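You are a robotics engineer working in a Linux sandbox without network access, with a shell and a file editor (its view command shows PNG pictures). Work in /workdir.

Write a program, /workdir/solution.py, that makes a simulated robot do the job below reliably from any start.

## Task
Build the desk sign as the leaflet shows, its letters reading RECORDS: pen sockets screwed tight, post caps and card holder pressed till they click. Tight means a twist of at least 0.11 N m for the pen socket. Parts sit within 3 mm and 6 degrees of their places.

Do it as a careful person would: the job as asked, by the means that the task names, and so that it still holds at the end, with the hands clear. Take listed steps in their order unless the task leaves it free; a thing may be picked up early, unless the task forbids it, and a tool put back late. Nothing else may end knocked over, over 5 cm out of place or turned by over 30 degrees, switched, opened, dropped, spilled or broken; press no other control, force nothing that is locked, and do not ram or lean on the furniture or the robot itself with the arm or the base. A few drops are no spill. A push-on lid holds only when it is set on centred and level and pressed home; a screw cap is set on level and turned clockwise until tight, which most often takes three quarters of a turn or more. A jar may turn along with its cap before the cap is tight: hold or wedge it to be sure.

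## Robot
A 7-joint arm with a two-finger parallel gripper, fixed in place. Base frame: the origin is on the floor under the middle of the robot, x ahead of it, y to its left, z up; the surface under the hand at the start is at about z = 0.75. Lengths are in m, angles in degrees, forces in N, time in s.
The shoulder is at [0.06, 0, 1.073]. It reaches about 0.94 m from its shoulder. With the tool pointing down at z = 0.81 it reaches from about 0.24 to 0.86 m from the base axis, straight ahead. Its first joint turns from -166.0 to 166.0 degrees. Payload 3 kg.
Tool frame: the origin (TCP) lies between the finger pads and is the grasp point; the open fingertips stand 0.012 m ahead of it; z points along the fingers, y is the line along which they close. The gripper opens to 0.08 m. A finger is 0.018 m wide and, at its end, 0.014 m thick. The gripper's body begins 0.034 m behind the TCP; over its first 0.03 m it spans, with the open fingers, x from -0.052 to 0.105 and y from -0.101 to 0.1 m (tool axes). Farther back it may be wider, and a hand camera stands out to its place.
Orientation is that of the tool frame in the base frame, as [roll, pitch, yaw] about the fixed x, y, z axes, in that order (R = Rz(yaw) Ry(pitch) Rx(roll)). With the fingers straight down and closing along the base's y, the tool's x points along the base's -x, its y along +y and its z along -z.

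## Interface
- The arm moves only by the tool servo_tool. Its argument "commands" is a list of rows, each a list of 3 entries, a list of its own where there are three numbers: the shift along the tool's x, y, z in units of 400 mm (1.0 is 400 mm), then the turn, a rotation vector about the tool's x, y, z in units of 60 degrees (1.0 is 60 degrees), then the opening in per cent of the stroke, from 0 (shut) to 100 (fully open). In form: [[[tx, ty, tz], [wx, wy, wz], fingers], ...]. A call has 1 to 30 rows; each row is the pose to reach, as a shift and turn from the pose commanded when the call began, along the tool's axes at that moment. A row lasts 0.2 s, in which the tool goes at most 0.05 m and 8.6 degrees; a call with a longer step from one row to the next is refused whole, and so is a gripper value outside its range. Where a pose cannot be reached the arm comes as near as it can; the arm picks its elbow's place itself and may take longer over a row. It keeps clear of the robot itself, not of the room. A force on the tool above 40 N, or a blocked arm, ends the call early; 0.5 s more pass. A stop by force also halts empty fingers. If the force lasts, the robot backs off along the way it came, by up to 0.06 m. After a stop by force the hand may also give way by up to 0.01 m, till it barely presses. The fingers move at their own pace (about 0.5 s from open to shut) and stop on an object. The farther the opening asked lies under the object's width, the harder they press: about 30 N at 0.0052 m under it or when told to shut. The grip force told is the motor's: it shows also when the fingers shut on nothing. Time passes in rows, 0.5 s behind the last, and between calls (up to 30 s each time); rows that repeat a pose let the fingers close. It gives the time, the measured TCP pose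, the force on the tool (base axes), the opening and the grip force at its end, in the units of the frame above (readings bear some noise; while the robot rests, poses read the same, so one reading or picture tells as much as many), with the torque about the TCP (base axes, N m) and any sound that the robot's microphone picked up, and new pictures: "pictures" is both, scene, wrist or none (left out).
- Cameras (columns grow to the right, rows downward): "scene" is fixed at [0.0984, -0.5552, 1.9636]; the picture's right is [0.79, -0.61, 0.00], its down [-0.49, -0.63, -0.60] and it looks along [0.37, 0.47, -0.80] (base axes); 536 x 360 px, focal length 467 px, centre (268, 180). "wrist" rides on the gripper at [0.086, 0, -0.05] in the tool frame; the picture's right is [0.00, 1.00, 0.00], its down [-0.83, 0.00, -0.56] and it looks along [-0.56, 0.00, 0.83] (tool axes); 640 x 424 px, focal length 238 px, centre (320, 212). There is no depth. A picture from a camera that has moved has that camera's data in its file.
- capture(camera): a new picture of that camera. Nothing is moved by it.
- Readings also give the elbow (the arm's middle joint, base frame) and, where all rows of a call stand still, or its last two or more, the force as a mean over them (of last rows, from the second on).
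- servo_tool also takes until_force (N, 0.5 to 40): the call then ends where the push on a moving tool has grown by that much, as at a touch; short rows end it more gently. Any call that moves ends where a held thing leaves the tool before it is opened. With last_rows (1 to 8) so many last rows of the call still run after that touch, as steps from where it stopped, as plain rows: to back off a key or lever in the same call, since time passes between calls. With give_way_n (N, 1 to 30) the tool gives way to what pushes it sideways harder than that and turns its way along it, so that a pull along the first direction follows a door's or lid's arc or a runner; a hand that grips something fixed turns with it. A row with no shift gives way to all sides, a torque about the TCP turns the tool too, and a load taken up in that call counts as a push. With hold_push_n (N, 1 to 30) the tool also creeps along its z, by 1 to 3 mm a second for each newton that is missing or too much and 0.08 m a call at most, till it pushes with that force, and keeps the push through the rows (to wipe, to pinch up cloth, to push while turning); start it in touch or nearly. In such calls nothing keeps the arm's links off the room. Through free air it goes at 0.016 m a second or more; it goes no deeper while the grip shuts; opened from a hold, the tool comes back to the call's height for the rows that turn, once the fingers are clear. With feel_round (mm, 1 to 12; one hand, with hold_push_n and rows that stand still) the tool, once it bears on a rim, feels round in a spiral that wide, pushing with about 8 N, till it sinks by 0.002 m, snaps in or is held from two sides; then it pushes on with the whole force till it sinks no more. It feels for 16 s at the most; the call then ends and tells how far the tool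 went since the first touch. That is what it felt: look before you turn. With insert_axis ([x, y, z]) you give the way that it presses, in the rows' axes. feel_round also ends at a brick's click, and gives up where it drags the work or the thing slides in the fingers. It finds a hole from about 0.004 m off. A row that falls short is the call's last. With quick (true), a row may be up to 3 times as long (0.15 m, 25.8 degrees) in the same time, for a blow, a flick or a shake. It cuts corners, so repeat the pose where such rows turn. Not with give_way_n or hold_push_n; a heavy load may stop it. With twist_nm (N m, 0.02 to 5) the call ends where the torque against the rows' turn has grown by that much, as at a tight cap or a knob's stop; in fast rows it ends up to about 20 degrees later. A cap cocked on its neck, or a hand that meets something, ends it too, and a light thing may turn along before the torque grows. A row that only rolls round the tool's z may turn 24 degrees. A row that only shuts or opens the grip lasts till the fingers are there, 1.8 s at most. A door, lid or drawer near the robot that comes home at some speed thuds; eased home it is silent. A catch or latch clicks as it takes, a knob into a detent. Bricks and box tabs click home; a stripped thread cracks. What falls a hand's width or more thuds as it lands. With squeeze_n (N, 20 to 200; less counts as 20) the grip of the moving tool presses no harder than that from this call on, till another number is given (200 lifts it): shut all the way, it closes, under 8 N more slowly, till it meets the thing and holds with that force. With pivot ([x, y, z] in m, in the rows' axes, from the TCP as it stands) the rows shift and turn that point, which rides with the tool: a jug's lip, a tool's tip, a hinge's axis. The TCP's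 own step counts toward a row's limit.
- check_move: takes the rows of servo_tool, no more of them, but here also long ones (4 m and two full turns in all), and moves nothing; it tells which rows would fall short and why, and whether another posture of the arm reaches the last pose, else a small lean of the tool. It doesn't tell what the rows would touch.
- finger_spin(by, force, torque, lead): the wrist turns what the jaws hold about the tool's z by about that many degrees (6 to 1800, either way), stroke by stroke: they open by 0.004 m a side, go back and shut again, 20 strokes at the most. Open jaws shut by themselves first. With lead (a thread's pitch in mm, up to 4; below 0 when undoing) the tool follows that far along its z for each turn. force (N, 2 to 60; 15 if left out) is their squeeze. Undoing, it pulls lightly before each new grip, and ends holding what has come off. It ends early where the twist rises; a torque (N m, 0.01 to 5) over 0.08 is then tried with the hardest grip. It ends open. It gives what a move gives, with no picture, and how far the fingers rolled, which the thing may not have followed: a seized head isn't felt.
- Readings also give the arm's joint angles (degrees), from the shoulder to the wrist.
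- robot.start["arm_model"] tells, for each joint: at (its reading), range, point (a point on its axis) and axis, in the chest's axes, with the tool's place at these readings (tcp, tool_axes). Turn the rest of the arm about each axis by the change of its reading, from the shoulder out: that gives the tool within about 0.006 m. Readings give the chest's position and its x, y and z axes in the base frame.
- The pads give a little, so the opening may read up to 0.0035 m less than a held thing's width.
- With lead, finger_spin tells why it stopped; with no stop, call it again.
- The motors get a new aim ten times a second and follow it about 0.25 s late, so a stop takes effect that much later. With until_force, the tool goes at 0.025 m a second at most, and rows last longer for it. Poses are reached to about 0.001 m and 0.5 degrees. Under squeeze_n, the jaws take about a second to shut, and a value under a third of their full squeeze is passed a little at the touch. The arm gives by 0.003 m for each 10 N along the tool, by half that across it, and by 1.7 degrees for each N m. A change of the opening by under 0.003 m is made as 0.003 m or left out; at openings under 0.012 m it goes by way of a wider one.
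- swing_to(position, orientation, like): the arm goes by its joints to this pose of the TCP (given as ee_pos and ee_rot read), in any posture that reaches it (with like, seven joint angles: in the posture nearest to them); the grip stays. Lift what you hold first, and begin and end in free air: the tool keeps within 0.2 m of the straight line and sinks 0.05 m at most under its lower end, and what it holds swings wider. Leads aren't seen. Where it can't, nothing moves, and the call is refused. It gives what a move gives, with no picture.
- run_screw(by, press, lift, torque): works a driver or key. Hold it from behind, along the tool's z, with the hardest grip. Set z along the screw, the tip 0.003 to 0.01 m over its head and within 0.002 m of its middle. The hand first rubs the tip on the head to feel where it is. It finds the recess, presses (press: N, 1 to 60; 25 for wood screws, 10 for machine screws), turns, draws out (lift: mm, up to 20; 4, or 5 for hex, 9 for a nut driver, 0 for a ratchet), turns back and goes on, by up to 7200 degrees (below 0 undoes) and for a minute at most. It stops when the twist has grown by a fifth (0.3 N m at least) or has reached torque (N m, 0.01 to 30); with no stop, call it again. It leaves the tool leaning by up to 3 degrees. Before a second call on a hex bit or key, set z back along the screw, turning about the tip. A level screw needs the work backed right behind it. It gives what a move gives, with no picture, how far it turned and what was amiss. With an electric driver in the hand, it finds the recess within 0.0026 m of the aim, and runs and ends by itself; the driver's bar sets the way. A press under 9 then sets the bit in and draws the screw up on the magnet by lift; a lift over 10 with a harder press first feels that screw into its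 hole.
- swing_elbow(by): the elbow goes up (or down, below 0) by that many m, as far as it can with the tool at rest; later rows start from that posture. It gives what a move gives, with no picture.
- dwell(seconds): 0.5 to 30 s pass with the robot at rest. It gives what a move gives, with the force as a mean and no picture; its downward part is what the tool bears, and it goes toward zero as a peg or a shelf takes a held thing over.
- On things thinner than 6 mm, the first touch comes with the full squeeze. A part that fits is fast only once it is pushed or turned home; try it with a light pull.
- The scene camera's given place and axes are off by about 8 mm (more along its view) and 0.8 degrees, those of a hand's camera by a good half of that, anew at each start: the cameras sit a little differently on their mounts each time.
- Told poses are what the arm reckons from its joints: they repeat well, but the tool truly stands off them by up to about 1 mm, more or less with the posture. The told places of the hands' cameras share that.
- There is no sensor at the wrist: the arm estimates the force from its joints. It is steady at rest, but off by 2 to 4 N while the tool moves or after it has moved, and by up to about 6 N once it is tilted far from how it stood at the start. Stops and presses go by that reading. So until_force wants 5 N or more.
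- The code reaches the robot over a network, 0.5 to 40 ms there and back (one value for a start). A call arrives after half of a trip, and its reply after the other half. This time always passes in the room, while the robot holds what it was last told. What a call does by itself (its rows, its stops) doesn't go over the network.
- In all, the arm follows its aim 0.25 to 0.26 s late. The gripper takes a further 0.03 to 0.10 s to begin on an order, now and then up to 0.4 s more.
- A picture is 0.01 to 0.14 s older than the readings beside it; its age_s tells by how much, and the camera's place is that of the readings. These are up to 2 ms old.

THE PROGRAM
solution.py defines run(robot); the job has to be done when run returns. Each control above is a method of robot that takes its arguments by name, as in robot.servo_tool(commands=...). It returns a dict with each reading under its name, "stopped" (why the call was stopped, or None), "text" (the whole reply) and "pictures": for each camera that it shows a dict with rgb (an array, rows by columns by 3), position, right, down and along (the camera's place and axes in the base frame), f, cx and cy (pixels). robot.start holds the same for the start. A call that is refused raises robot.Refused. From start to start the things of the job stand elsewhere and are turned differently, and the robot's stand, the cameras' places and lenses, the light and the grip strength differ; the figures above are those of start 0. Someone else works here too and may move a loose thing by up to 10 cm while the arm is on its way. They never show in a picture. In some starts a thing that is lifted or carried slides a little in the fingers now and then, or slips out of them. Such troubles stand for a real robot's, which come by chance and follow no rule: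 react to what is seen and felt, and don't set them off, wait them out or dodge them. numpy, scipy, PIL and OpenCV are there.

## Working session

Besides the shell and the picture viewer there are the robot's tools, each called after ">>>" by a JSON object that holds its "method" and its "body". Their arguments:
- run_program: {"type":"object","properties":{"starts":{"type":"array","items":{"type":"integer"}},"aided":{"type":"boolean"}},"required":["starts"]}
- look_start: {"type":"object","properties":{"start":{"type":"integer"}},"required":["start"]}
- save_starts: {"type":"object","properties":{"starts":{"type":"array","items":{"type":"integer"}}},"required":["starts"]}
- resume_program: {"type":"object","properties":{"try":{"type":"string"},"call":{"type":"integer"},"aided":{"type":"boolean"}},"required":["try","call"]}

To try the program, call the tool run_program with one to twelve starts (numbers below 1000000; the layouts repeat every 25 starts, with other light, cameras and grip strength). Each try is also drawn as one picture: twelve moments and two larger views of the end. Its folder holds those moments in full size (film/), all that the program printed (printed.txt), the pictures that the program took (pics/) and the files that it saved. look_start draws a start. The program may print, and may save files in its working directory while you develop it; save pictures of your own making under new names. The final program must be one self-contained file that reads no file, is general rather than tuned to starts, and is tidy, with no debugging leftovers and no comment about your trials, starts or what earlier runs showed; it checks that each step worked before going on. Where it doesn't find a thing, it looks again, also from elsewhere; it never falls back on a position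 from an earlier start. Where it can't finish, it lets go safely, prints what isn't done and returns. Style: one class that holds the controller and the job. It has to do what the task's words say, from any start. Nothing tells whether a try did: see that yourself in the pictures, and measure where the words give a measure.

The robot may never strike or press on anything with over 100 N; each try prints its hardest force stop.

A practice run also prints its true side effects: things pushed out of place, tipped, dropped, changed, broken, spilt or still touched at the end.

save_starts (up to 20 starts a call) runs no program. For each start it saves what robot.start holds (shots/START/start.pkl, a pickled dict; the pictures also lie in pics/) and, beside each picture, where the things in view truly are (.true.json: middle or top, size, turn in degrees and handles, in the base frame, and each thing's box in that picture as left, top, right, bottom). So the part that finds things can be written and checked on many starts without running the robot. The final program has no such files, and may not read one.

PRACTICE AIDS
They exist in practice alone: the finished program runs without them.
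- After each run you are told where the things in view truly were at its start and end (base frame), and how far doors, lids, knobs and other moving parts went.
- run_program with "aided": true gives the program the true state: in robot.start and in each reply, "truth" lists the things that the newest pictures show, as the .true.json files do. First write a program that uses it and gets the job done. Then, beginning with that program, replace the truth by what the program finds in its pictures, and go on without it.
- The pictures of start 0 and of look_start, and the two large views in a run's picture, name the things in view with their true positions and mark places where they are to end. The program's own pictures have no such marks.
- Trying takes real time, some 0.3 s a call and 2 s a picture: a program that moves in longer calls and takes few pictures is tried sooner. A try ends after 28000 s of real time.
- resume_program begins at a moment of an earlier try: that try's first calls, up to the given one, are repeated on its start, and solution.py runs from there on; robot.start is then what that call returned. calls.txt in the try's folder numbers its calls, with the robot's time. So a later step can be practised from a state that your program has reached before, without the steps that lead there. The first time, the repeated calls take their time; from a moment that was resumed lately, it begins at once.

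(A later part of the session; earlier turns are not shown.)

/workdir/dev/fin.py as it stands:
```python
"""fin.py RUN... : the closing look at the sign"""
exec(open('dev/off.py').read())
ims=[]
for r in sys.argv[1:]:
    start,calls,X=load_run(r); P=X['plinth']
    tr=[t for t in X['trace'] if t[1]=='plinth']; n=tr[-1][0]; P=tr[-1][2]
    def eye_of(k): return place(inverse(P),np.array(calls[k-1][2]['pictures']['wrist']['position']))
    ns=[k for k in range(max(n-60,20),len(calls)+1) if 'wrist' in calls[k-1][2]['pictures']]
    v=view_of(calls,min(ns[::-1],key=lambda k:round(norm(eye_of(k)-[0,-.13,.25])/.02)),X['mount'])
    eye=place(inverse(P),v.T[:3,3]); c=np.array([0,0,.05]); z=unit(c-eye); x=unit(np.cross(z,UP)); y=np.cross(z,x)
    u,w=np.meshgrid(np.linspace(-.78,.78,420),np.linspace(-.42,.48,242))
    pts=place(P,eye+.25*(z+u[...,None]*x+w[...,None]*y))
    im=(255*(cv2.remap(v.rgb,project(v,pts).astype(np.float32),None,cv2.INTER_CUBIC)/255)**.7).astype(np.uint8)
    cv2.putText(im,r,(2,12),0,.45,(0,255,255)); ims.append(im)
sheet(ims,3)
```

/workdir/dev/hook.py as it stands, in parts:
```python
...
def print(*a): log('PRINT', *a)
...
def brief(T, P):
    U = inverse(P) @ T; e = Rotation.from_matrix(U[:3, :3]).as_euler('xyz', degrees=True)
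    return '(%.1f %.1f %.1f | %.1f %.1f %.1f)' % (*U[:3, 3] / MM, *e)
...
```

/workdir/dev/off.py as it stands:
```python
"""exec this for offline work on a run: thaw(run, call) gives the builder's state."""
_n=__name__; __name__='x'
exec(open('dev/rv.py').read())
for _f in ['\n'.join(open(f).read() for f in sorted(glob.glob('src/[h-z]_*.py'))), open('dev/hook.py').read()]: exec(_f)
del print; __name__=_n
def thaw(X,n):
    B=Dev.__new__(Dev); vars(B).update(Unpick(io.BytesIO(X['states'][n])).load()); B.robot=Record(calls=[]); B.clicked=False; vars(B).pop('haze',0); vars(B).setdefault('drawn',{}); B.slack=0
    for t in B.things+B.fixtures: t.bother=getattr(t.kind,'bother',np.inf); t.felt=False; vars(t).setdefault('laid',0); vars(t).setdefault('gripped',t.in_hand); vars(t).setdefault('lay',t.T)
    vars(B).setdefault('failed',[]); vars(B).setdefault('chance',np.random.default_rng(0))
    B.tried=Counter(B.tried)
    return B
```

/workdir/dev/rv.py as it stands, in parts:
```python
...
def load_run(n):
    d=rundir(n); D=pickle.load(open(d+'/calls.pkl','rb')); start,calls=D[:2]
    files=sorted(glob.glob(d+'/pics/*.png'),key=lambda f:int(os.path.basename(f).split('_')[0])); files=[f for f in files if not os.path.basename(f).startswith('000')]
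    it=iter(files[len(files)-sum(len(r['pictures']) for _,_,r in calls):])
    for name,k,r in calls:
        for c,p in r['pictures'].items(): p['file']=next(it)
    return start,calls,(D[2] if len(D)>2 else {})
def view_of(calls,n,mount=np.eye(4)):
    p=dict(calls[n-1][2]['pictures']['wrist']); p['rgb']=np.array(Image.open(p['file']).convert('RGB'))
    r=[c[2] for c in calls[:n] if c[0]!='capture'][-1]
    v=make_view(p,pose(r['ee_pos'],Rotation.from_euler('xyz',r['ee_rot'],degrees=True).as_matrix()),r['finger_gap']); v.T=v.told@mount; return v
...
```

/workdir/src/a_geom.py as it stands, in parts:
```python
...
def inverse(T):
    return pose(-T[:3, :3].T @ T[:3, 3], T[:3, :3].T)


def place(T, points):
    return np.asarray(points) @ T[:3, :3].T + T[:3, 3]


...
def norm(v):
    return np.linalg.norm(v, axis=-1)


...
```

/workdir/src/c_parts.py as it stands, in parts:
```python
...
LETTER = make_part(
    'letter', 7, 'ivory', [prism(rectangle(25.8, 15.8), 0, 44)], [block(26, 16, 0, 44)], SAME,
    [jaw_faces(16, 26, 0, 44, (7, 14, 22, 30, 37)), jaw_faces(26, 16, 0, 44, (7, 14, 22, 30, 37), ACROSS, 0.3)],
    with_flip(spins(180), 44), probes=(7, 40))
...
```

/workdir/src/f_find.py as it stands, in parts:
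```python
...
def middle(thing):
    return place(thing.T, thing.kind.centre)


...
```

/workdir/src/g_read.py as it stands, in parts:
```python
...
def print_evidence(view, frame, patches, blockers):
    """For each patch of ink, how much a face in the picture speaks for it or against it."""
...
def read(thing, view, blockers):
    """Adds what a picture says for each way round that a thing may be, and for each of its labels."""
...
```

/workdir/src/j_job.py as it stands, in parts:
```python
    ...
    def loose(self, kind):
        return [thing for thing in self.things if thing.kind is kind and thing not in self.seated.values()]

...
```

>>> {"method": "run_program", "body": {"starts": [143,135,134,138,144,145,146,147,148,149,151,152]}}

```text
start 143: the program ran to its end; ended at 1553 s after 803 calls; force stops 0; side effects: none; picture: runs/041_start143/film.png
truly, at the start (base frame, m): sign plinth middle [0.635, -0.04, 0.766], turned -90.0 degrees; letter block middle [0.565, 0.315, 0.78], turned -90.0 degrees; letter block middle [0.63, 0.285, 0.78], turned -90.0 degrees; letter block middle [0.565, 0.195, 0.78], turned -90.0 degrees; letter block middle [0.565, 0.375, 0.78], turned -90.0 degrees; letter block middle [0.812, 0.387, 0.758], turned -66.0 degrees; letter block middle [0.63, 0.345, 0.78], turned -90.0 degrees; letter block middle [0.365, 0.191, 0.772], turned 116.0 degrees; grooved post middle [0.698, 0.38, 0.802], turned -90.0 degrees; grooved post middle [0.698, 0.325, 0.802], turned -90.0 degrees; name plate middle [0.75, 0.285, 0.788], turned -90.0 degrees; red desk pen middle [0.734, -0.463, 0.834], turned -90.0 degrees; blue desk pen middle [0.735, -0.403, 0.834], turned -90.0 degrees; clip pot middle [0.535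, -0.451, 0.781], turned 78.0 degrees; card pack middle [0.735, -0.3, 0.794], turned -90.0 degrees; violet inkpot middle [0.611, -0.373, 0.791], turned 175.0 degrees
truly, at the end (base frame, m): sign plinth middle [0.634, -0.041, 0.766], turned -91.0 degrees; letter block middle [0.575, 0.08, 0.786], turned -90.0 degrees; letter block middle [0.574, 0.04, 0.786], turned -90.0 degrees; letter block middle [0.574, 0.0, 0.786], turned -91.0 degrees; letter block middle [0.574, -0.04, 0.786], turned -91.0 degrees; letter block middle [0.574, -0.08, 0.786], turned -91.0 degrees; letter block middle [0.573, -0.12, 0.786], turned -90.0 degrees; letter block middle [0.572, -0.16, 0.786], turned -91.0 degrees; grooved post middle [0.692, 0.049, 0.802], turned -90.0 degrees; grooved post middle [0.691, -0.131, 0.802], turned 89.0 degrees; name plate middle [0.692, -0.042, 0.804], turned -91.0 degrees; red desk pen middle [0.627, -0.117, 0.854], turned 75.0 degrees; blue desk pen middle [0.625, -0.171, 0.854], turned -136.0 degrees; clip pot middle [0.629, 0.085, 0.783], turned 149.0 degrees; card pack middle [0.628, 0.01, 0.804], turned -91.0 degrees; violet inkpot middle [0.627, -0.06, 0.793], turned -91.0 degrees
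the post slipped out; the letter slipped out; the sign is built; calls 803 cpu 136

start 135: the program ran to its end; ended at 1274 s after 670 calls; force stops 0; side effects: none; picture: runs/041_start135/film.png
truly, at the start (base frame, m): sign plinth middle [0.635, -0.14, 0.766], turned -90.0 degrees; letter block middle [0.565, 0.215, 0.78], turned -90.0 degrees; letter block middle [0.63, 0.185, 0.78], turned -90.0 degrees; letter block middle [0.516, 0.127, 0.772], turned 102.0 degrees; letter block middle [0.789, 0.277, 0.772], turned -133.0 degrees; letter block middle [0.63, 0.125, 0.78], turned -90.0 degrees; letter block middle [0.789, 0.204, 0.772], turned 30.0 degrees; letter block middle [0.368, 0.106, 0.772], turned 65.0 degrees; grooved post middle [0.698, 0.28, 0.802], turned -90.0 degrees; grooved post middle [0.698, 0.225, 0.802], turned -90.0 degrees; name plate middle [0.75, 0.185, 0.788], turned -90.0 degrees; red desk pen middle [0.734, -0.563, 0.834], turned -90.0 degrees; blue desk pen middle [0.735, -0.503, 0.834], turned -90.0 degrees; clip pot middle [0.575, -0.56, 0.781], turned -90.0 degrees; card pack middle [0.735, -0.4, 0.794], turned -90.0 degrees; violet inkpot middle [0.633, -0.551, 0.791], turned -168.0 degrees
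truly, at the end (base frame, m): sign plinth middle [0.634, -0.14, 0.766], turned -90.0 degrees; letter block middle [0.574, -0.18, 0.786], turned -90.0 degrees; letter block middle [0.575, -0.06, 0.786], turned -90.0 degrees; letter block middle [0.575, -0.1, 0.786], turned -90.0 degrees; letter block middle [0.575, -0.14, 0.786], turned -91.0 degrees; letter block middle [0.575, -0.02, 0.786], turned -90.0 degrees; letter block middle [0.574, -0.22, 0.786], turned -90.0 degrees; letter block middle [0.574, -0.261, 0.786], turned -91.0 degrees; grooved post middle [0.692, -0.231, 0.802], turned 89.0 degrees; grooved post middle [0.692, -0.051, 0.802], turned -90.0 degrees; name plate middle [0.693, -0.141, 0.804], turned -90.0 degrees; red desk pen middle [0.629, -0.216, 0.854], turned -106.0 degrees; blue desk pen middle [0.628, -0.269, 0.854], turned -120.0 degrees; clip pot middle [0.629, -0.014, 0.783], turned 31.0 degrees; card pack middle [0.629, -0.089, 0.804], turned -90.0 degrees; violet inkpot middle [0.628, -0.161, 0.793], turned -90.0 degrees
the red pen has moved; the sign is built; calls 670 cpu 73

start 134: the program ran to its end; ended at 1803 s after 1005 calls; force stops 0; side effects: none; picture: runs/041_start134/film.png
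truly, at the start (base frame, m): sign plinth middle [0.585, 0.01, 0.766], turned -90.0 degrees; letter block middle [0.515, 0.365, 0.78], turned -90.0 degrees; letter block middle [0.58, 0.335, 0.78], turned -90.0 degrees; letter block middle [0.515, 0.245, 0.78], turned -90.0 degrees; letter block middle [0.515, 0.425, 0.78], turned -90.0 degrees; letter block middle [0.764, 0.253, 0.758], turned 75.0 degrees; letter block middle [0.58, 0.395, 0.78], turned -90.0 degrees; letter block middle [0.441, 0.307, 0.772], turned 62.0 degrees; grooved post middle [0.648, 0.43, 0.802], turned -90.0 degrees; grooved post middle [0.648, 0.375, 0.802], turned -90.0 degrees; name plate middle [0.7, 0.335, 0.788], turned -90.0 degrees; red desk pen middle [0.684, -0.413, 0.834], turned -90.0 degrees; blue desk pen middle [0.685, -0.353, 0.834], turned -90.0 degrees; clip pot middle [0.544, -0.385, 0.781], turned 47.0 degrees; card pack middle [0.685, -0.25, 0.794], turned -90.0 degrees; violet inkpot middle [0.595, -0.202, 0.791], turned -93.0 degrees
truly, at the end (base frame, m): sign plinth middle [0.583, 0.008, 0.766], turned -91.0 degrees; letter block middle [0.525, 0.129, 0.786], turned -91.0 degrees; letter block middle [0.524, 0.089, 0.786], turned -91.0 degrees; letter block middle [0.524, 0.048, 0.786], turned -90.0 degrees; letter block middle [0.524, 0.009, 0.786], turned -90.0 degrees; letter block middle [0.523, -0.031, 0.786], turned -90.0 degrees; letter block middle [0.523, -0.071, 0.786], turned -91.0 degrees; letter block middle [0.522, -0.112, 0.786], turned -90.0 degrees; grooved post middle [0.64, -0.082, 0.802], turned 90.0 degrees; grooved post middle [0.642, 0.097, 0.802], turned -90.0 degrees; name plate middle [0.641, 0.008, 0.804], turned -90.0 degrees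; red desk pen middle [0.575, -0.067, 0.854], turned -121.0 degrees; blue desk pen middle [0.577, -0.122, 0.854], turned 104.0 degrees; clip pot middle [0.579, 0.134, 0.783], turned 92.0 degrees; card pack middle [0.578, 0.06, 0.804], turned -91.0 degrees; violet inkpot middle [0.577, -0.012, 0.793], turned -91.0 degrees
no letter reads R; no letter reads R; no letter reads R; no letter reads R; the sign is built; calls 1005 cpu 124

start 138: the program ran to its end; ended at 1661 s after 818 calls; force stops 0; side effects: none; picture: runs/041_start138/film.png
truly, at the start (base frame, m): sign plinth middle [0.635, -0.04, 0.766], turned -90.0 degrees; letter block middle [0.565, 0.315, 0.78], turned -90.0 degrees; letter block middle [0.791, 0.283, 0.772], turned 171.0 degrees; letter block middle [0.446, 0.196, 0.772], turned 68.0 degrees; letter block middle [0.565, 0.375, 0.78], turned -90.0 degrees; letter block middle [0.63, 0.225, 0.78], turned -90.0 degrees; letter block middle [0.63, 0.345, 0.78], turned -90.0 degrees; letter block middle [0.565, 0.255, 0.78], turned -90.0 degrees; grooved post middle [0.698, 0.38, 0.802], turned -90.0 degrees; grooved post middle [0.698, 0.325, 0.802], turned -90.0 degrees; name plate middle [0.75, 0.285, 0.788], turned -90.0 degrees; red desk pen middle [0.734, -0.463, 0.834], turned -90.0 degrees; blue desk pen middle [0.735, -0.403, 0.834], turned -90.0 degrees; clip pot middle [0.553, -0.353, 0.781], turned 170.0 degrees; card pack middle [0.735, -0.3, 0.794], turned -90.0 degrees; violet inkpot middle [0.499, -0.201, 0.762], turned -4.0 degrees
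truly, at the end (base frame, m): sign plinth middle [0.634, -0.041, 0.766], turned -90.0 degrees; letter block middle [0.575, 0.079, 0.786], turned -90.0 degrees; letter block middle [0.575, 0.039, 0.786], turned -90.0 degrees; letter block middle [0.575, -0.002, 0.786], turned -90.0 degrees; letter block middle [0.575, -0.041, 0.786], turned -90.0 degrees; letter block middle [0.574, -0.081, 0.786], turned -90.0 degrees; letter block middle [0.574, -0.121, 0.786], turned -90.0 degrees; letter block middle [0.574, -0.161, 0.786], turned -90.0 degrees; grooved post middle [0.692, -0.132, 0.802], turned 90.0 degrees; grooved post middle [0.693, 0.048, 0.802], turned -90.0 degrees; name plate middle [0.692, -0.042, 0.804], turned -90.0 degrees; red desk pen middle [0.629, -0.117, 0.854], turned -30.0 degrees; blue desk pen middle [0.626, -0.17, 0.854], turned -60.0 degrees; clip pot middle [0.629, 0.085, 0.783], turned -100.0 degrees; card pack middle [0.628, 0.01, 0.804], turned -90.0 degrees; violet inkpot middle [0.628, -0.061, 0.793], turned -91.0 degrees
the arm has no clear way there; the arm has no clear way there; the arm has no clear way there; the arm has no clear way there; the sign is built; calls 818 cpu 211

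start 144: the program ran to its end; ended at 1419 s after 737 calls; force stops 0; side effects: none; picture: runs/041_start144/film.png
truly, at the start (base frame, m): sign plinth middle [0.635, -0.09, 0.766], turned -90.0 degrees; letter block middle [0.565, 0.265, 0.78], turned -90.0 degrees; letter block middle [0.63, 0.235, 0.78], turned -90.0 degrees; letter block middle [0.565, 0.145, 0.78], turned -90.0 degrees; letter block middle [0.565, 0.325, 0.78], turned -90.0 degrees; letter block middle [0.798, 0.231, 0.772], turned -172.0 degrees; letter block middle [0.63, 0.295, 0.78], turned -90.0 degrees; letter block middle [0.449, 0.128, 0.772], turned 28.0 degrees; grooved post middle [0.698, 0.33, 0.802], turned -90.0 degrees; grooved post middle [0.698, 0.275, 0.802], turned -90.0 degrees; name plate middle [0.75, 0.235, 0.788], turned -90.0 degrees; red desk pen middle [0.734, -0.513, 0.834], turned -90.0 degrees; blue desk pen middle [0.735, -0.453, 0.834], turned -90.0 degrees; clip pot middle [0.58, -0.429, 0.781], turned -31.0 degrees; card pack middle [0.735, -0.35, 0.794], turned -90.0 degrees; violet inkpot middle [0.498, -0.405, 0.765], turned -33.0 degrees
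truly, at the end (base frame, m): sign plinth middle [0.634, -0.092, 0.766], turned -90.0 degrees; letter block middle [0.575, -0.131, 0.786], turned -90.0 degrees; letter block middle [0.575, -0.011, 0.786], turned -89.0 degrees; letter block middle [0.575, -0.052, 0.786], turned -90.0 degrees; letter block middle [0.574, -0.091, 0.786], turned -90.0 degrees; letter block middle [0.575, 0.029, 0.786], turned -90.0 degrees; letter block middle [0.575, -0.172, 0.786], turned -90.0 degrees; letter block middle [0.574, -0.212, 0.786], turned -90.0 degrees; grooved post middle [0.692, -0.002, 0.802], turned -90.0 degrees; grooved post middle [0.692, -0.182, 0.802], turned 90.0 degrees; name plate middle [0.692, -0.092, 0.804], turned -90.0 degrees; red desk pen middle [0.63, -0.169, 0.854], turned 135.0 degrees; blue desk pen middle [0.628, -0.221, 0.854], turned 75.0 degrees; clip pot middle [0.629, 0.035, 0.783], turned 136.0 degrees; card pack middle [0.628, -0.04, 0.804], turned -90.0 degrees; violet inkpot middle [0.628, -0.112, 0.793], turned -90.0 degrees
the pen socket slipped out; the arm has no clear way there; the sign is built; calls 737 cpu 99

start 145: the program ran to its end; ended at 1330 s after 713 calls; force stops 0; side effects: none; picture: runs/041_start145/film.png
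truly, at the start (base frame, m): sign plinth middle [0.589, 0.005, 0.766], turned -89.0 degrees; letter block middle [0.515, 0.365, 0.78], turned -90.0 degrees; letter block middle [0.58, 0.335, 0.78], turned -90.0 degrees; letter block middle [0.439, 0.305, 0.772], turned -163.0 degrees; letter block middle [0.515, 0.425, 0.78], turned -90.0 degrees; letter block middle [0.738, 0.363, 0.772], turned -24.0 degrees; letter block middle [0.58, 0.395, 0.78], turned -90.0 degrees; letter block middle [0.356, 0.224, 0.772], turned -3.0 degrees; grooved post middle [0.648, 0.43, 0.802], turned -90.0 degrees; grooved post middle [0.648, 0.375, 0.802], turned -90.0 degrees; name plate middle [0.7, 0.335, 0.788], turned -90.0 degrees; red desk pen middle [0.684, -0.413, 0.834], turned -90.0 degrees; blue desk pen middle [0.685, -0.353, 0.834], turned -90.0 degrees; clip pot middle [0.489, -0.302, 0.781], turned -8.0 degrees; card pack middle [0.685, -0.25, 0.794], turned -90.0 degrees; violet inkpot middle [0.549, -0.364, 0.791], turned 88.0 degrees
truly, at the end (base frame, m): sign plinth middle [0.588, 0.004, 0.766], turned -89.0 degrees; letter block middle [0.529, -0.037, 0.786], turned -89.0 degrees; letter block middle [0.527, 0.084, 0.786], turned -90.0 degrees; letter block middle [0.528, 0.043, 0.786], turned -89.0 degrees; letter block middle [0.529, 0.004, 0.786], turned -89.0 degrees; letter block middle [0.527, 0.124, 0.786], turned -89.0 degrees; letter block middle [0.53, -0.076, 0.786], turned -89.0 degrees; letter block middle [0.53, -0.117, 0.786], turned -89.0 degrees; grooved post middle [0.645, 0.095, 0.802], turned -89.0 degrees; grooved post middle [0.647, -0.085, 0.802], turned 91.0 degrees; name plate middle [0.645, 0.005, 0.804], turned -89.0 degrees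; red desk pen middle [0.583, -0.071, 0.854], turned -89.0 degrees; blue desk pen middle [0.583, -0.127, 0.854], turned -74.0 degrees; clip pot middle [0.58, 0.13, 0.783], turned -157.0 degrees; card pack middle [0.582, 0.055, 0.804], turned -89.0 degrees; violet inkpot middle [0.583, -0.015, 0.793], turned 91.0 degrees
the fingers did not close on the card holder; the sign is built; calls 713 cpu 87

start 146: the program ran to its end; ended at 1266 s after 675 calls; force stops 0; side effects: none; picture: runs/041_start146/film.png
truly, at the start (base frame, m): sign plinth middle [0.635, 0.06, 0.766], turned -90.0 degrees; letter block middle [0.565, 0.415, 0.78], turned -90.0 degrees; letter block middle [0.783, 0.378, 0.772], turned -96.0 degrees; letter block middle [0.487, 0.347, 0.772], turned -7.0 degrees; letter block middle [0.565, 0.475, 0.78], turned -90.0 degrees; letter block middle [0.63, 0.325, 0.78], turned -90.0 degrees; letter block middle [0.63, 0.445, 0.78], turned -90.0 degrees; letter block middle [0.449, 0.285, 0.772], turned -46.0 degrees; grooved post middle [0.698, 0.48, 0.802], turned -90.0 degrees; grooved post middle [0.698, 0.425, 0.802], turned -90.0 degrees; name plate middle [0.75, 0.385, 0.788], turned -90.0 degrees; red desk pen middle [0.734, -0.363, 0.834], turned -90.0 degrees; blue desk pen middle [0.735, -0.303, 0.834], turned -90.0 degrees; clip pot middle [0.633, -0.294, 0.781], turned 140.0 degrees; card pack middle [0.735, -0.2, 0.794], turned -90.0 degrees; violet inkpot middle [0.487, -0.242, 0.765], turned 16.0 degrees
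truly, at the end (base frame, m): sign plinth middle [0.632, 0.059, 0.766], turned -91.0 degrees; letter block middle [0.572, 0.019, 0.786], turned -91.0 degrees; letter block middle [0.573, 0.139, 0.786], turned -91.0 degrees; letter block middle [0.573, 0.1, 0.786], turned -91.0 degrees; letter block middle [0.572, 0.059, 0.786], turned 88.0 degrees; letter block middle [0.574, 0.179, 0.786], turned -91.0 degrees; letter block middle [0.571, -0.021, 0.786], turned -91.0 degrees; letter block middle [0.57, -0.061, 0.786], turned -91.0 degrees; grooved post middle [0.689, -0.032, 0.802], turned 89.0 degrees; grooved post middle [0.691, 0.148, 0.802], turned -92.0 degrees; name plate middle [0.69, 0.058, 0.804], turned -91.0 degrees; red desk pen middle [0.625, -0.017, 0.854], turned -91.0 degrees; blue desk pen middle [0.625, -0.071, 0.854], turned 58.0 degrees; clip pot middle [0.627, 0.184, 0.783], turned -130.0 degrees; card pack middle [0.627, 0.111, 0.804], turned -91.0 degrees; violet inkpot middle [0.626, 0.039, 0.793], turned -91.0 degrees
the sign is built; calls 675 cpu 74

start 147: the program ran to its end; ended at 1465 s after 767 calls; force stops 0; side effects: none; picture: runs/041_start147/film.png
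truly, at the start (base frame, m): sign plinth middle [0.591, 0.004, 0.766], turned -93.0 degrees; letter block middle [0.515, 0.365, 0.78], turned -90.0 degrees; letter block middle [0.58, 0.335, 0.78], turned -90.0 degrees; letter block middle [0.432, 0.243, 0.772], turned 13.0 degrees; letter block middle [0.515, 0.425, 0.78], turned -90.0 degrees; letter block middle [0.58, 0.275, 0.78], turned -90.0 degrees; letter block middle [0.58, 0.395, 0.78], turned -90.0 degrees; letter block middle [0.371, 0.282, 0.772], turned -36.0 degrees; grooved post middle [0.648, 0.43, 0.802], turned -90.0 degrees; grooved post middle [0.648, 0.375, 0.802], turned -90.0 degrees; name plate middle [0.7, 0.335, 0.788], turned -90.0 degrees; red desk pen middle [0.684, -0.413, 0.834], turned -90.0 degrees; blue desk pen middle [0.685, -0.353, 0.834], turned -90.0 degrees; clip pot middle [0.528, -0.36, 0.781], turned 83.0 degrees; card pack middle [0.685, -0.25, 0.794], turned -90.0 degrees; violet inkpot middle [0.524, -0.214, 0.791], turned 164.0 degrees
truly, at the end (base frame, m): sign plinth middle [0.589, 0.002, 0.766], turned -93.0 degrees; letter block middle [0.535, 0.125, 0.786], turned -92.0 degrees; letter block middle [0.534, 0.085, 0.786], turned -93.0 degrees; letter block middle [0.531, 0.045, 0.786], turned -93.0 degrees; letter block middle [0.529, 0.005, 0.786], turned -93.0 degrees; letter block middle [0.527, -0.036, 0.786], turned -93.0 degrees; letter block middle [0.525, -0.076, 0.786], turned -93.0 degrees; letter block middle [0.523, -0.115, 0.786], turned -93.0 degrees; grooved post middle [0.651, 0.089, 0.802], turned -93.0 degrees; grooved post middle [0.642, -0.091, 0.802], turned 87.0 degrees; name plate middle [0.647, 0.0, 0.804], turned -93.0 degrees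; red desk pen middle [0.579, -0.076, 0.854], turned -63.0 degrees; blue desk pen middle [0.576, -0.128, 0.854], turned -67.0 degrees; clip pot middle [0.589, 0.128, 0.783], turned 51.0 degrees; card pack middle [0.586, 0.053, 0.804], turned -93.0 degrees; violet inkpot middle [0.582, -0.018, 0.793], turned -93.0 degrees
the post cap is not where it was; the sign is built; calls 767 cpu 92

start 148: the program ran to its end; ended at 1337 s after 715 calls; force stops 0; side effects: none; picture: runs/041_start148/film.png
truly, at the start (base frame, m): sign plinth middle [0.35, -0.477, 0.766], turned -135.0 degrees; letter block middle [0.552, -0.177, 0.78], turned -135.0 degrees; letter block middle [0.753, -0.299, 0.772], turned 167.0 degrees; letter block middle [0.467, -0.262, 0.78], turned -135.0 degrees; letter block middle [0.685, -0.367, 0.772], turned -114.0 degrees; letter block middle [0.534, -0.286, 0.78], turned -135.0 degrees; letter block middle [0.619, -0.201, 0.78], turned -135.0 degrees; letter block middle [0.377, -0.149, 0.772], turned -167.0 degrees; grooved post middle [0.692, -0.225, 0.802], turned -135.0 degrees; grooved post middle [0.653, -0.264, 0.802], turned -135.0 degrees; name plate middle [0.661, -0.329, 0.788], turned -135.0 degrees; red desk pen middle [0.121, -0.847, 0.834], turned -135.0 degrees; blue desk pen middle [0.164, -0.804, 0.834], turned -135.0 degrees; clip pot middle [-0.041, -0.66, 0.768], turned -135.0 degrees; card pack middle [0.237, -0.732, 0.794], turned -135.0 degrees; violet inkpot middle [0.112, -0.636, 0.791], turned 159.0 degrees
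truly, at the end (base frame, m): sign plinth middle [0.349, -0.477, 0.766], turned -135.0 degrees; letter block middle [0.279, -0.462, 0.786], turned -136.0 degrees; letter block middle [0.364, -0.378, 0.786], turned -135.0 degrees; letter block middle [0.335, -0.406, 0.786], turned -136.0 degrees; letter block middle [0.307, -0.434, 0.786], turned -134.0 degrees; letter block middle [0.393, -0.35, 0.786], turned -135.0 degrees; letter block middle [0.251, -0.49, 0.786], turned -135.0 degrees; letter block middle [0.222, -0.518, 0.786], turned -135.0 degrees; grooved post middle [0.454, -0.455, 0.802], turned -135.0 degrees; grooved post middle [0.326, -0.581, 0.802], turned 45.0 degrees; name plate middle [0.389, -0.518, 0.804], turned -135.0 degrees; red desk pen middle [0.293, -0.525, 0.854], turned 15.0 degrees; blue desk pen middle [0.254, -0.562, 0.854], turned 89.0 degrees; clip pot middle [0.435, -0.384, 0.783], turned -47.0 degrees; card pack middle [0.381, -0.437, 0.804], turned -135.0 degrees; violet inkpot middle [0.331, -0.486, 0.793], turned -136.0 degrees
no clip pot is to be seen; the sign is built; calls 715 cpu 73

start 149: the program ran to its end; ended at 1270 s after 646 calls; force stops 0; side effects: none; picture: runs/041_start149/film.png
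truly, at the start (base frame, m): sign plinth middle [0.456, -0.442, 0.766], turned -135.0 degrees; letter block middle [0.658, -0.141, 0.78], turned -135.0 degrees; letter block middle [0.808, -0.335, 0.758], turned 21.0 degrees; letter block middle [0.573, -0.226, 0.78], turned -135.0 degrees; letter block middle [0.7, -0.099, 0.78], turned -135.0 degrees; letter block middle [0.763, -0.354, 0.772], turned 123.0 degrees; letter block middle [0.725, -0.166, 0.78], turned -135.0 degrees; letter block middle [0.615, -0.184, 0.78], turned -135.0 degrees; grooved post middle [0.798, -0.189, 0.802], turned -135.0 degrees; grooved post middle [0.759, -0.228, 0.802], turned -135.0 degrees; name plate middle [0.767, -0.293, 0.788], turned -135.0 degrees; red desk pen middle [0.227, -0.811, 0.834], turned -135.0 degrees; blue desk pen middle [0.27, -0.769, 0.834], turned -135.0 degrees; clip pot middle [0.117, -0.696, 0.781], turned -135.0 degrees; card pack middle [0.343, -0.696, 0.794], turned -135.0 degrees; violet inkpot middle [0.182, -0.593, 0.791], turned -38.0 degrees
truly, at the end (base frame, m): sign plinth middle [0.453, -0.443, 0.766], turned -135.0 degrees; letter block middle [0.497, -0.317, 0.786], turned -135.0 degrees; letter block middle [0.469, -0.344, 0.786], turned -135.0 degrees; letter block middle [0.44, -0.373, 0.786], turned -135.0 degrees; letter block middle [0.411, -0.401, 0.786], turned -135.0 degrees; letter block middle [0.383, -0.429, 0.786], turned -135.0 degrees; letter block middle [0.355, -0.457, 0.786], turned -135.0 degrees; letter block middle [0.325, -0.485, 0.786], turned -136.0 degrees; grooved post middle [0.43, -0.548, 0.802], turned 45.0 degrees; grooved post middle [0.558, -0.421, 0.802], turned -135.0 degrees; name plate middle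 [0.493, -0.485, 0.804], turned -135.0 degrees; red desk pen middle [0.394, -0.49, 0.854], turned -135.0 degrees; blue desk pen middle [0.358, -0.53, 0.854], turned 30.0 degrees; clip pot middle [0.539, -0.351, 0.783], turned 74.0 degrees; card pack middle [0.486, -0.403, 0.804], turned -136.0 degrees; violet inkpot middle [0.435, -0.453, 0.793], turned 44.0 degrees
the sign is built; calls 646 cpu 76

start 151: the program ran to its end; ended at 1471 s after 759 calls; force stops 0; side effects: none; picture: runs/041_start151/film.png
truly, at the start (base frame, m): sign plinth middle [0.585, 0.01, 0.766], turned -90.0 degrees; letter block middle [0.759, 0.263, 0.763], turned 0.0 degrees; letter block middle [0.58, 0.335, 0.78], turned -90.0 degrees; letter block middle [0.426, 0.234, 0.772], turned 160.0 degrees; letter block middle [0.515, 0.425, 0.78], turned -90.0 degrees; letter block middle [0.58, 0.275, 0.78], turned -90.0 degrees; letter block middle [0.741, 0.355, 0.772], turned -154.0 degrees; letter block middle [0.515, 0.305, 0.78], turned -90.0 degrees; grooved post middle [0.648, 0.43, 0.802], turned -90.0 degrees; grooved post middle [0.648, 0.375, 0.802], turned -90.0 degrees; name plate middle [0.7, 0.335, 0.788], turned -90.0 degrees; red desk pen middle [0.684, -0.413, 0.834], turned -90.0 degrees; blue desk pen middle [0.685, -0.353, 0.834], turned -90.0 degrees; clip pot middle [0.514, -0.189, 0.781], turned -147.0 degrees; card pack middle [0.685, -0.25, 0.794], turned -90.0 degrees; violet inkpot middle [0.563, -0.347, 0.791], turned -48.0 degrees
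truly, at the end (base frame, m): sign plinth middle [0.583, 0.008, 0.766], turned -91.0 degrees; letter block middle [0.523, -0.031, 0.786], turned -91.0 degrees; letter block middle [0.524, 0.089, 0.786], turned -91.0 degrees; letter block middle [0.524, 0.049, 0.786], turned -91.0 degrees; letter block middle [0.523, 0.009, 0.786], turned -91.0 degrees; letter block middle [0.525, 0.129, 0.786], turned -91.0 degrees; letter block middle [0.522, -0.071, 0.786], turned -92.0 degrees; letter block middle [0.522, -0.111, 0.786], turned -90.0 degrees; grooved post middle [0.642, 0.097, 0.802], turned -91.0 degrees; grooved post middle [0.64, -0.082, 0.802], turned 89.0 degrees; name plate middle [0.64, 0.007, 0.804], turned -91.0 degrees; red desk pen middle [0.576, -0.067, 0.854], turned 90.0 degrees; blue desk pen middle [0.576, -0.121, 0.854], turned 72.0 degrees; clip pot middle [0.579, 0.134, 0.783], turned -59.0 degrees; card pack middle [0.578, 0.06, 0.804], turned -91.0 degrees; violet inkpot middle [0.577, -0.011, 0.793], turned -91.0 degrees
the sign is built; calls 759 cpu 103

start 152: the program ran to its end; ended at 1634 s after 851 calls; force stops 0; side effects: none; picture: runs/041_start152/film.png
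truly, at the start (base frame, m): sign plinth middle [0.644, -0.147, 0.766], turned -90.0 degrees; letter block middle [0.565, 0.215, 0.78], turned -90.0 degrees; letter block middle [0.63, 0.185, 0.78], turned -90.0 degrees; letter block middle [0.565, 0.095, 0.78], turned -90.0 degrees; letter block middle [0.565, 0.275, 0.78], turned -90.0 degrees; letter block middle [0.63, 0.125, 0.78], turned -90.0 degrees; letter block middle [0.63, 0.245, 0.78], turned -90.0 degrees; letter block middle [0.493, 0.136, 0.772], turned 44.0 degrees; grooved post middle [0.698, 0.28, 0.802], turned -90.0 degrees; grooved post middle [0.698, 0.225, 0.802], turned -90.0 degrees; name plate middle [0.75, 0.185, 0.788], turned -90.0 degrees; red desk pen middle [0.726, -0.561, 0.834], turned -87.0 degrees; blue desk pen middle [0.723, -0.501, 0.834], turned -87.0 degrees; clip pot middle [0.589, -0.552, 0.781], turned -159.0 degrees; card pack middle [0.718, -0.398, 0.794], turned -87.0 degrees; violet inkpot middle [0.551, -0.433, 0.791], turned 130.0 degrees
truly, at the end (base frame, m): sign plinth middle [0.643, -0.148, 0.766], turned -90.0 degrees; letter block middle [0.583, -0.188, 0.786], turned -90.0 degrees; letter block middle [0.583, -0.068, 0.786], turned -90.0 degrees; letter block middle [0.583, -0.108, 0.786], turned -90.0 degrees; letter block middle [0.584, -0.148, 0.786], turned -89.0 degrees; letter block middle [0.583, -0.028, 0.786], turned -90.0 degrees; letter block middle [0.584, -0.228, 0.786], turned -90.0 degrees; letter block middle [0.584, -0.269, 0.786], turned -90.0 degrees; grooved post middle [0.701, -0.058, 0.802], turned -90.0 degrees; grooved post middle [0.701, -0.238, 0.802], turned 90.0 degrees; name plate middle [0.701, -0.148, 0.804], turned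 -90.0 degrees; red desk pen middle [0.638, -0.224, 0.854], turned 150.0 degrees; blue desk pen middle [0.637, -0.276, 0.854], turned -120.0 degrees; clip pot middle [0.637, -0.022, 0.783], turned 20.0 degrees; card pack middle [0.637, -0.096, 0.804], turned 90.0 degrees; violet inkpot middle [0.637, -0.168, 0.793], turned 89.0 degrees
the post slipped out; the post slipped out; the sign is built; calls 851 cpu 107
```

```bash
cd /workdir && python dev/fin.py $(ls runs | grep ^041) && awk '/STEP .* letter O/,/STEP .* letter R/' runs/041_start146/log.txt | cut -c1-220
```

```text
STEP #487 14 letter O
  TAKE #487 letter O (-415.6 -72.2 8.0 | 0.0 -0.0 -179.5) tool (-415.6 -72.2 53.0 | 180.0 0.0 0.5) open 22 cost 0.9 home cpu 62
   refit #490 letter 0.96 (-414.9 -72.3 8.0 | 0.0 -0.0 179.7) [0.6 -0.1 0.0 | -0.0 -0.0 -0.8] [4.6 3.7]
     #492 servo_ until_for=9 z 52.6 F [-1.0, -0.2, -1.1] gap 30.2  
   refit #493 letter 0.86 (-414.7 -72.3 8.0 | 0.0 -0.0 179.7) [0.3 0.0 0.0 | 0.0 0.0 -0.0] [6.3 5.4]
  OVER #495
     #499 servo_ until_for=9 z 82.3 F [-1.3, -0.4, -0.2] gap 15.0  
   hold #501 0.97 [0.1 0.2 -0.2 | 0.5 1.3 -0.0]
   follow #501 plinth 0.54 [-0.5 0.3 0.0 | -0.0 0.0 -0.1]
   seat [0.2 0.1 0.0 | -0.0 0.0 -0.0]
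     #504 servo_ until_for=7 z 59.0 F [-0.4, 0.7, 1.7] gap 15.0 row 13: touch 
   inserted #504 [0.1 0.0 0.4 | -0.0 -0.0 -0.1]
   follow #507 plinth 0.60 [-0.1 -0.0 0.0 | -0.0 0.0 -0.1]
   refit #507 letter 0.86 (0.7 -62.7 14.0 | -0.0 0.0 -1.7) [0.7 0.2 0.0 | -0.0 0.0 -0.8] [9.7 8.6]
   misfit 0.24
STEP #507 15 letter R
```

View /workdir/v/a.png

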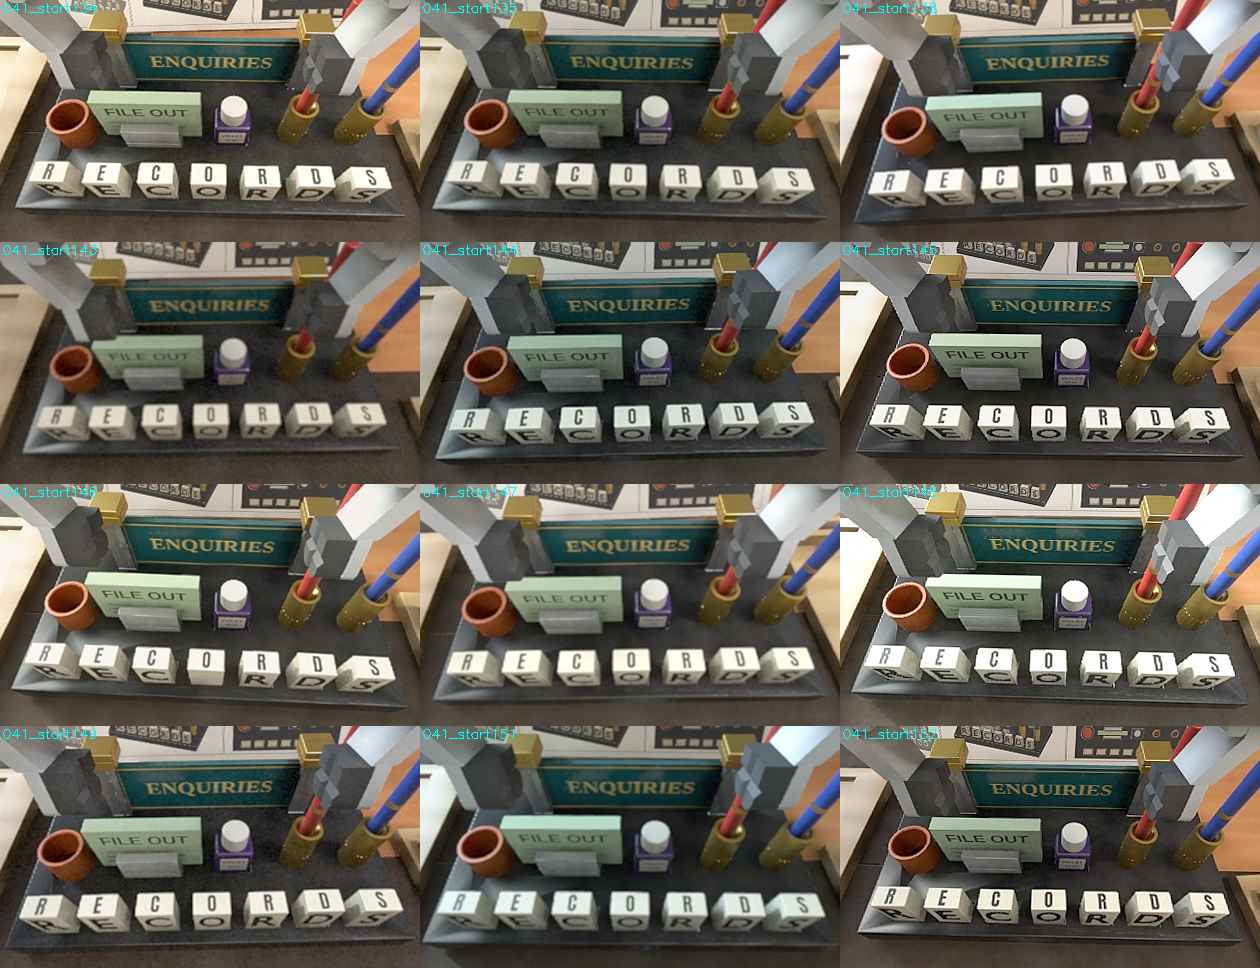

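```bash
cd /workdir && cat > /tmp/o1.py <<'EOF'
exec(open('dev/off.py').read())
start,calls,X=load_run('041_start146')
B=thaw(X,487)
o=min(B.loose(LETTER),key=lambda t:norm(place(inverse(B.site),t.T[:3,3])[:2]-[-.4156,-.0722]))
print(brief(o.T,B.site)); print(o.evidence.round(2))
blockers=B.blockers(o)
for n in range(1,495):
    if 'wrist' in calls[n-1][2]['pictures']:
        v=view_of(calls,n,X['mount']); 
        out=[]
        for T in o.T@LETTER.ways[:2]:
            out.append([print_evidence(v,T@fr,pa,blockers)[3] for fr,pa in LETTER.prints])
        if np.abs(out).max()>0.02: print(n,np.round(out,2).tolist(),'dist %.0f'%(1000*norm(v.T[:3,3]-middle(o))))
EOF
python /tmp/o1.py; grep -n "PRINT" runs/041_start134/log.txt | head -20; grep -n "PRINT" runs/041_start138/log.txt | head -20
```

```text
(-415.6 -72.2 8.0 | -0.0 0.0 0.5)
[[-0.03 -0.43  0.87  1.82  1.62 -0.59]
 [-0.16 -0.65  0.42  2.62  1.97 -0.59]
 [-0.2  -0.21 -0.2  -0.19 -0.18 -0.21]
 [-0.19 -0.22 -0.22 -0.22 -0.21 -0.2 ]]
13 [[0.0, -0.02], [0.0, -0.02]] dist 529
23 [[-0.04, -0.23], [0.0, -0.21]] dist 269
25 [[0.0, 1.35], [-0.1, 2.22]] dist 248
33 [[0.0, -0.1], [-0.11, -0.08]] dist 362
36 [[0.0, 0.82], [0.0, 0.9]] dist 305
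113 [[-0.15, -0.17], [0.0, -0.17]] dist 227
115 [[-0.04, -0.21], [0.0, -0.22]] dist 219
120 [[0.29, -0.14], [0.0, -0.14]] dist 240
179 [[0.11, -0.09], [0.0, -0.12]] dist 229
188 [[0.41, 0.06], [0.0, 0.07]] dist 240
214 [[0.0, 0.74], [-0.24, 0.75]] dist 243
217 [[0.0, 0.41], [-0.34, 0.6]] dist 213
235 [[0.0, 0.84], [-0.35, 1.57]] dist 215
238 [[0.0, 0.0], [-0.42, 0.0]] dist 181
256 [[0.0, 0.17], [-0.17, 0.19]] dist 297
259 [[0.0, -0.05], [-0.2, -0.04]] dist 284
368 [[0.29, 0.09], [0.0, -0.05]] dist 246
490 [[0.0, 1.3], [0.0, 1.34]] dist 131
493 [[0.0, 1.33], [0.0, 1.34]] dist 112
53:PRINT the pen socket slipped out
64:PRINT the pen socket is not where it was
238:PRINT the clip pot slipped out
283:PRINT the letter slipped out
294:PRINT no letter reads R
383:PRINT no letter reads R
389:PRINT no letter reads R
408:PRINT no letter reads R
414:PRINT no letter reads R
433:PRINT no letter reads R
439:PRINT no letter reads R
450:PRINT no letter reads R
620:PRINT the sign is built
286:PRINT the arm has no clear way there
287:PRINT the arm has no clear way there
290:PRINT the arm has no clear way there
291:PRINT the arm has no clear way there
294:PRINT the arm has no clear way there
295:PRINT the arm has no clear way there
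298:PRINT the arm has no clear way there
299:PRINT the arm has no clear way there
302:PRINT the arm has no clear way there
303:PRINT the arm has no clear way there
306:PRINT the arm has no clear way there
307:PRINT the arm has no clear way there
310:PRINT the arm has no clear way there
554:PRINT the sign is built
```

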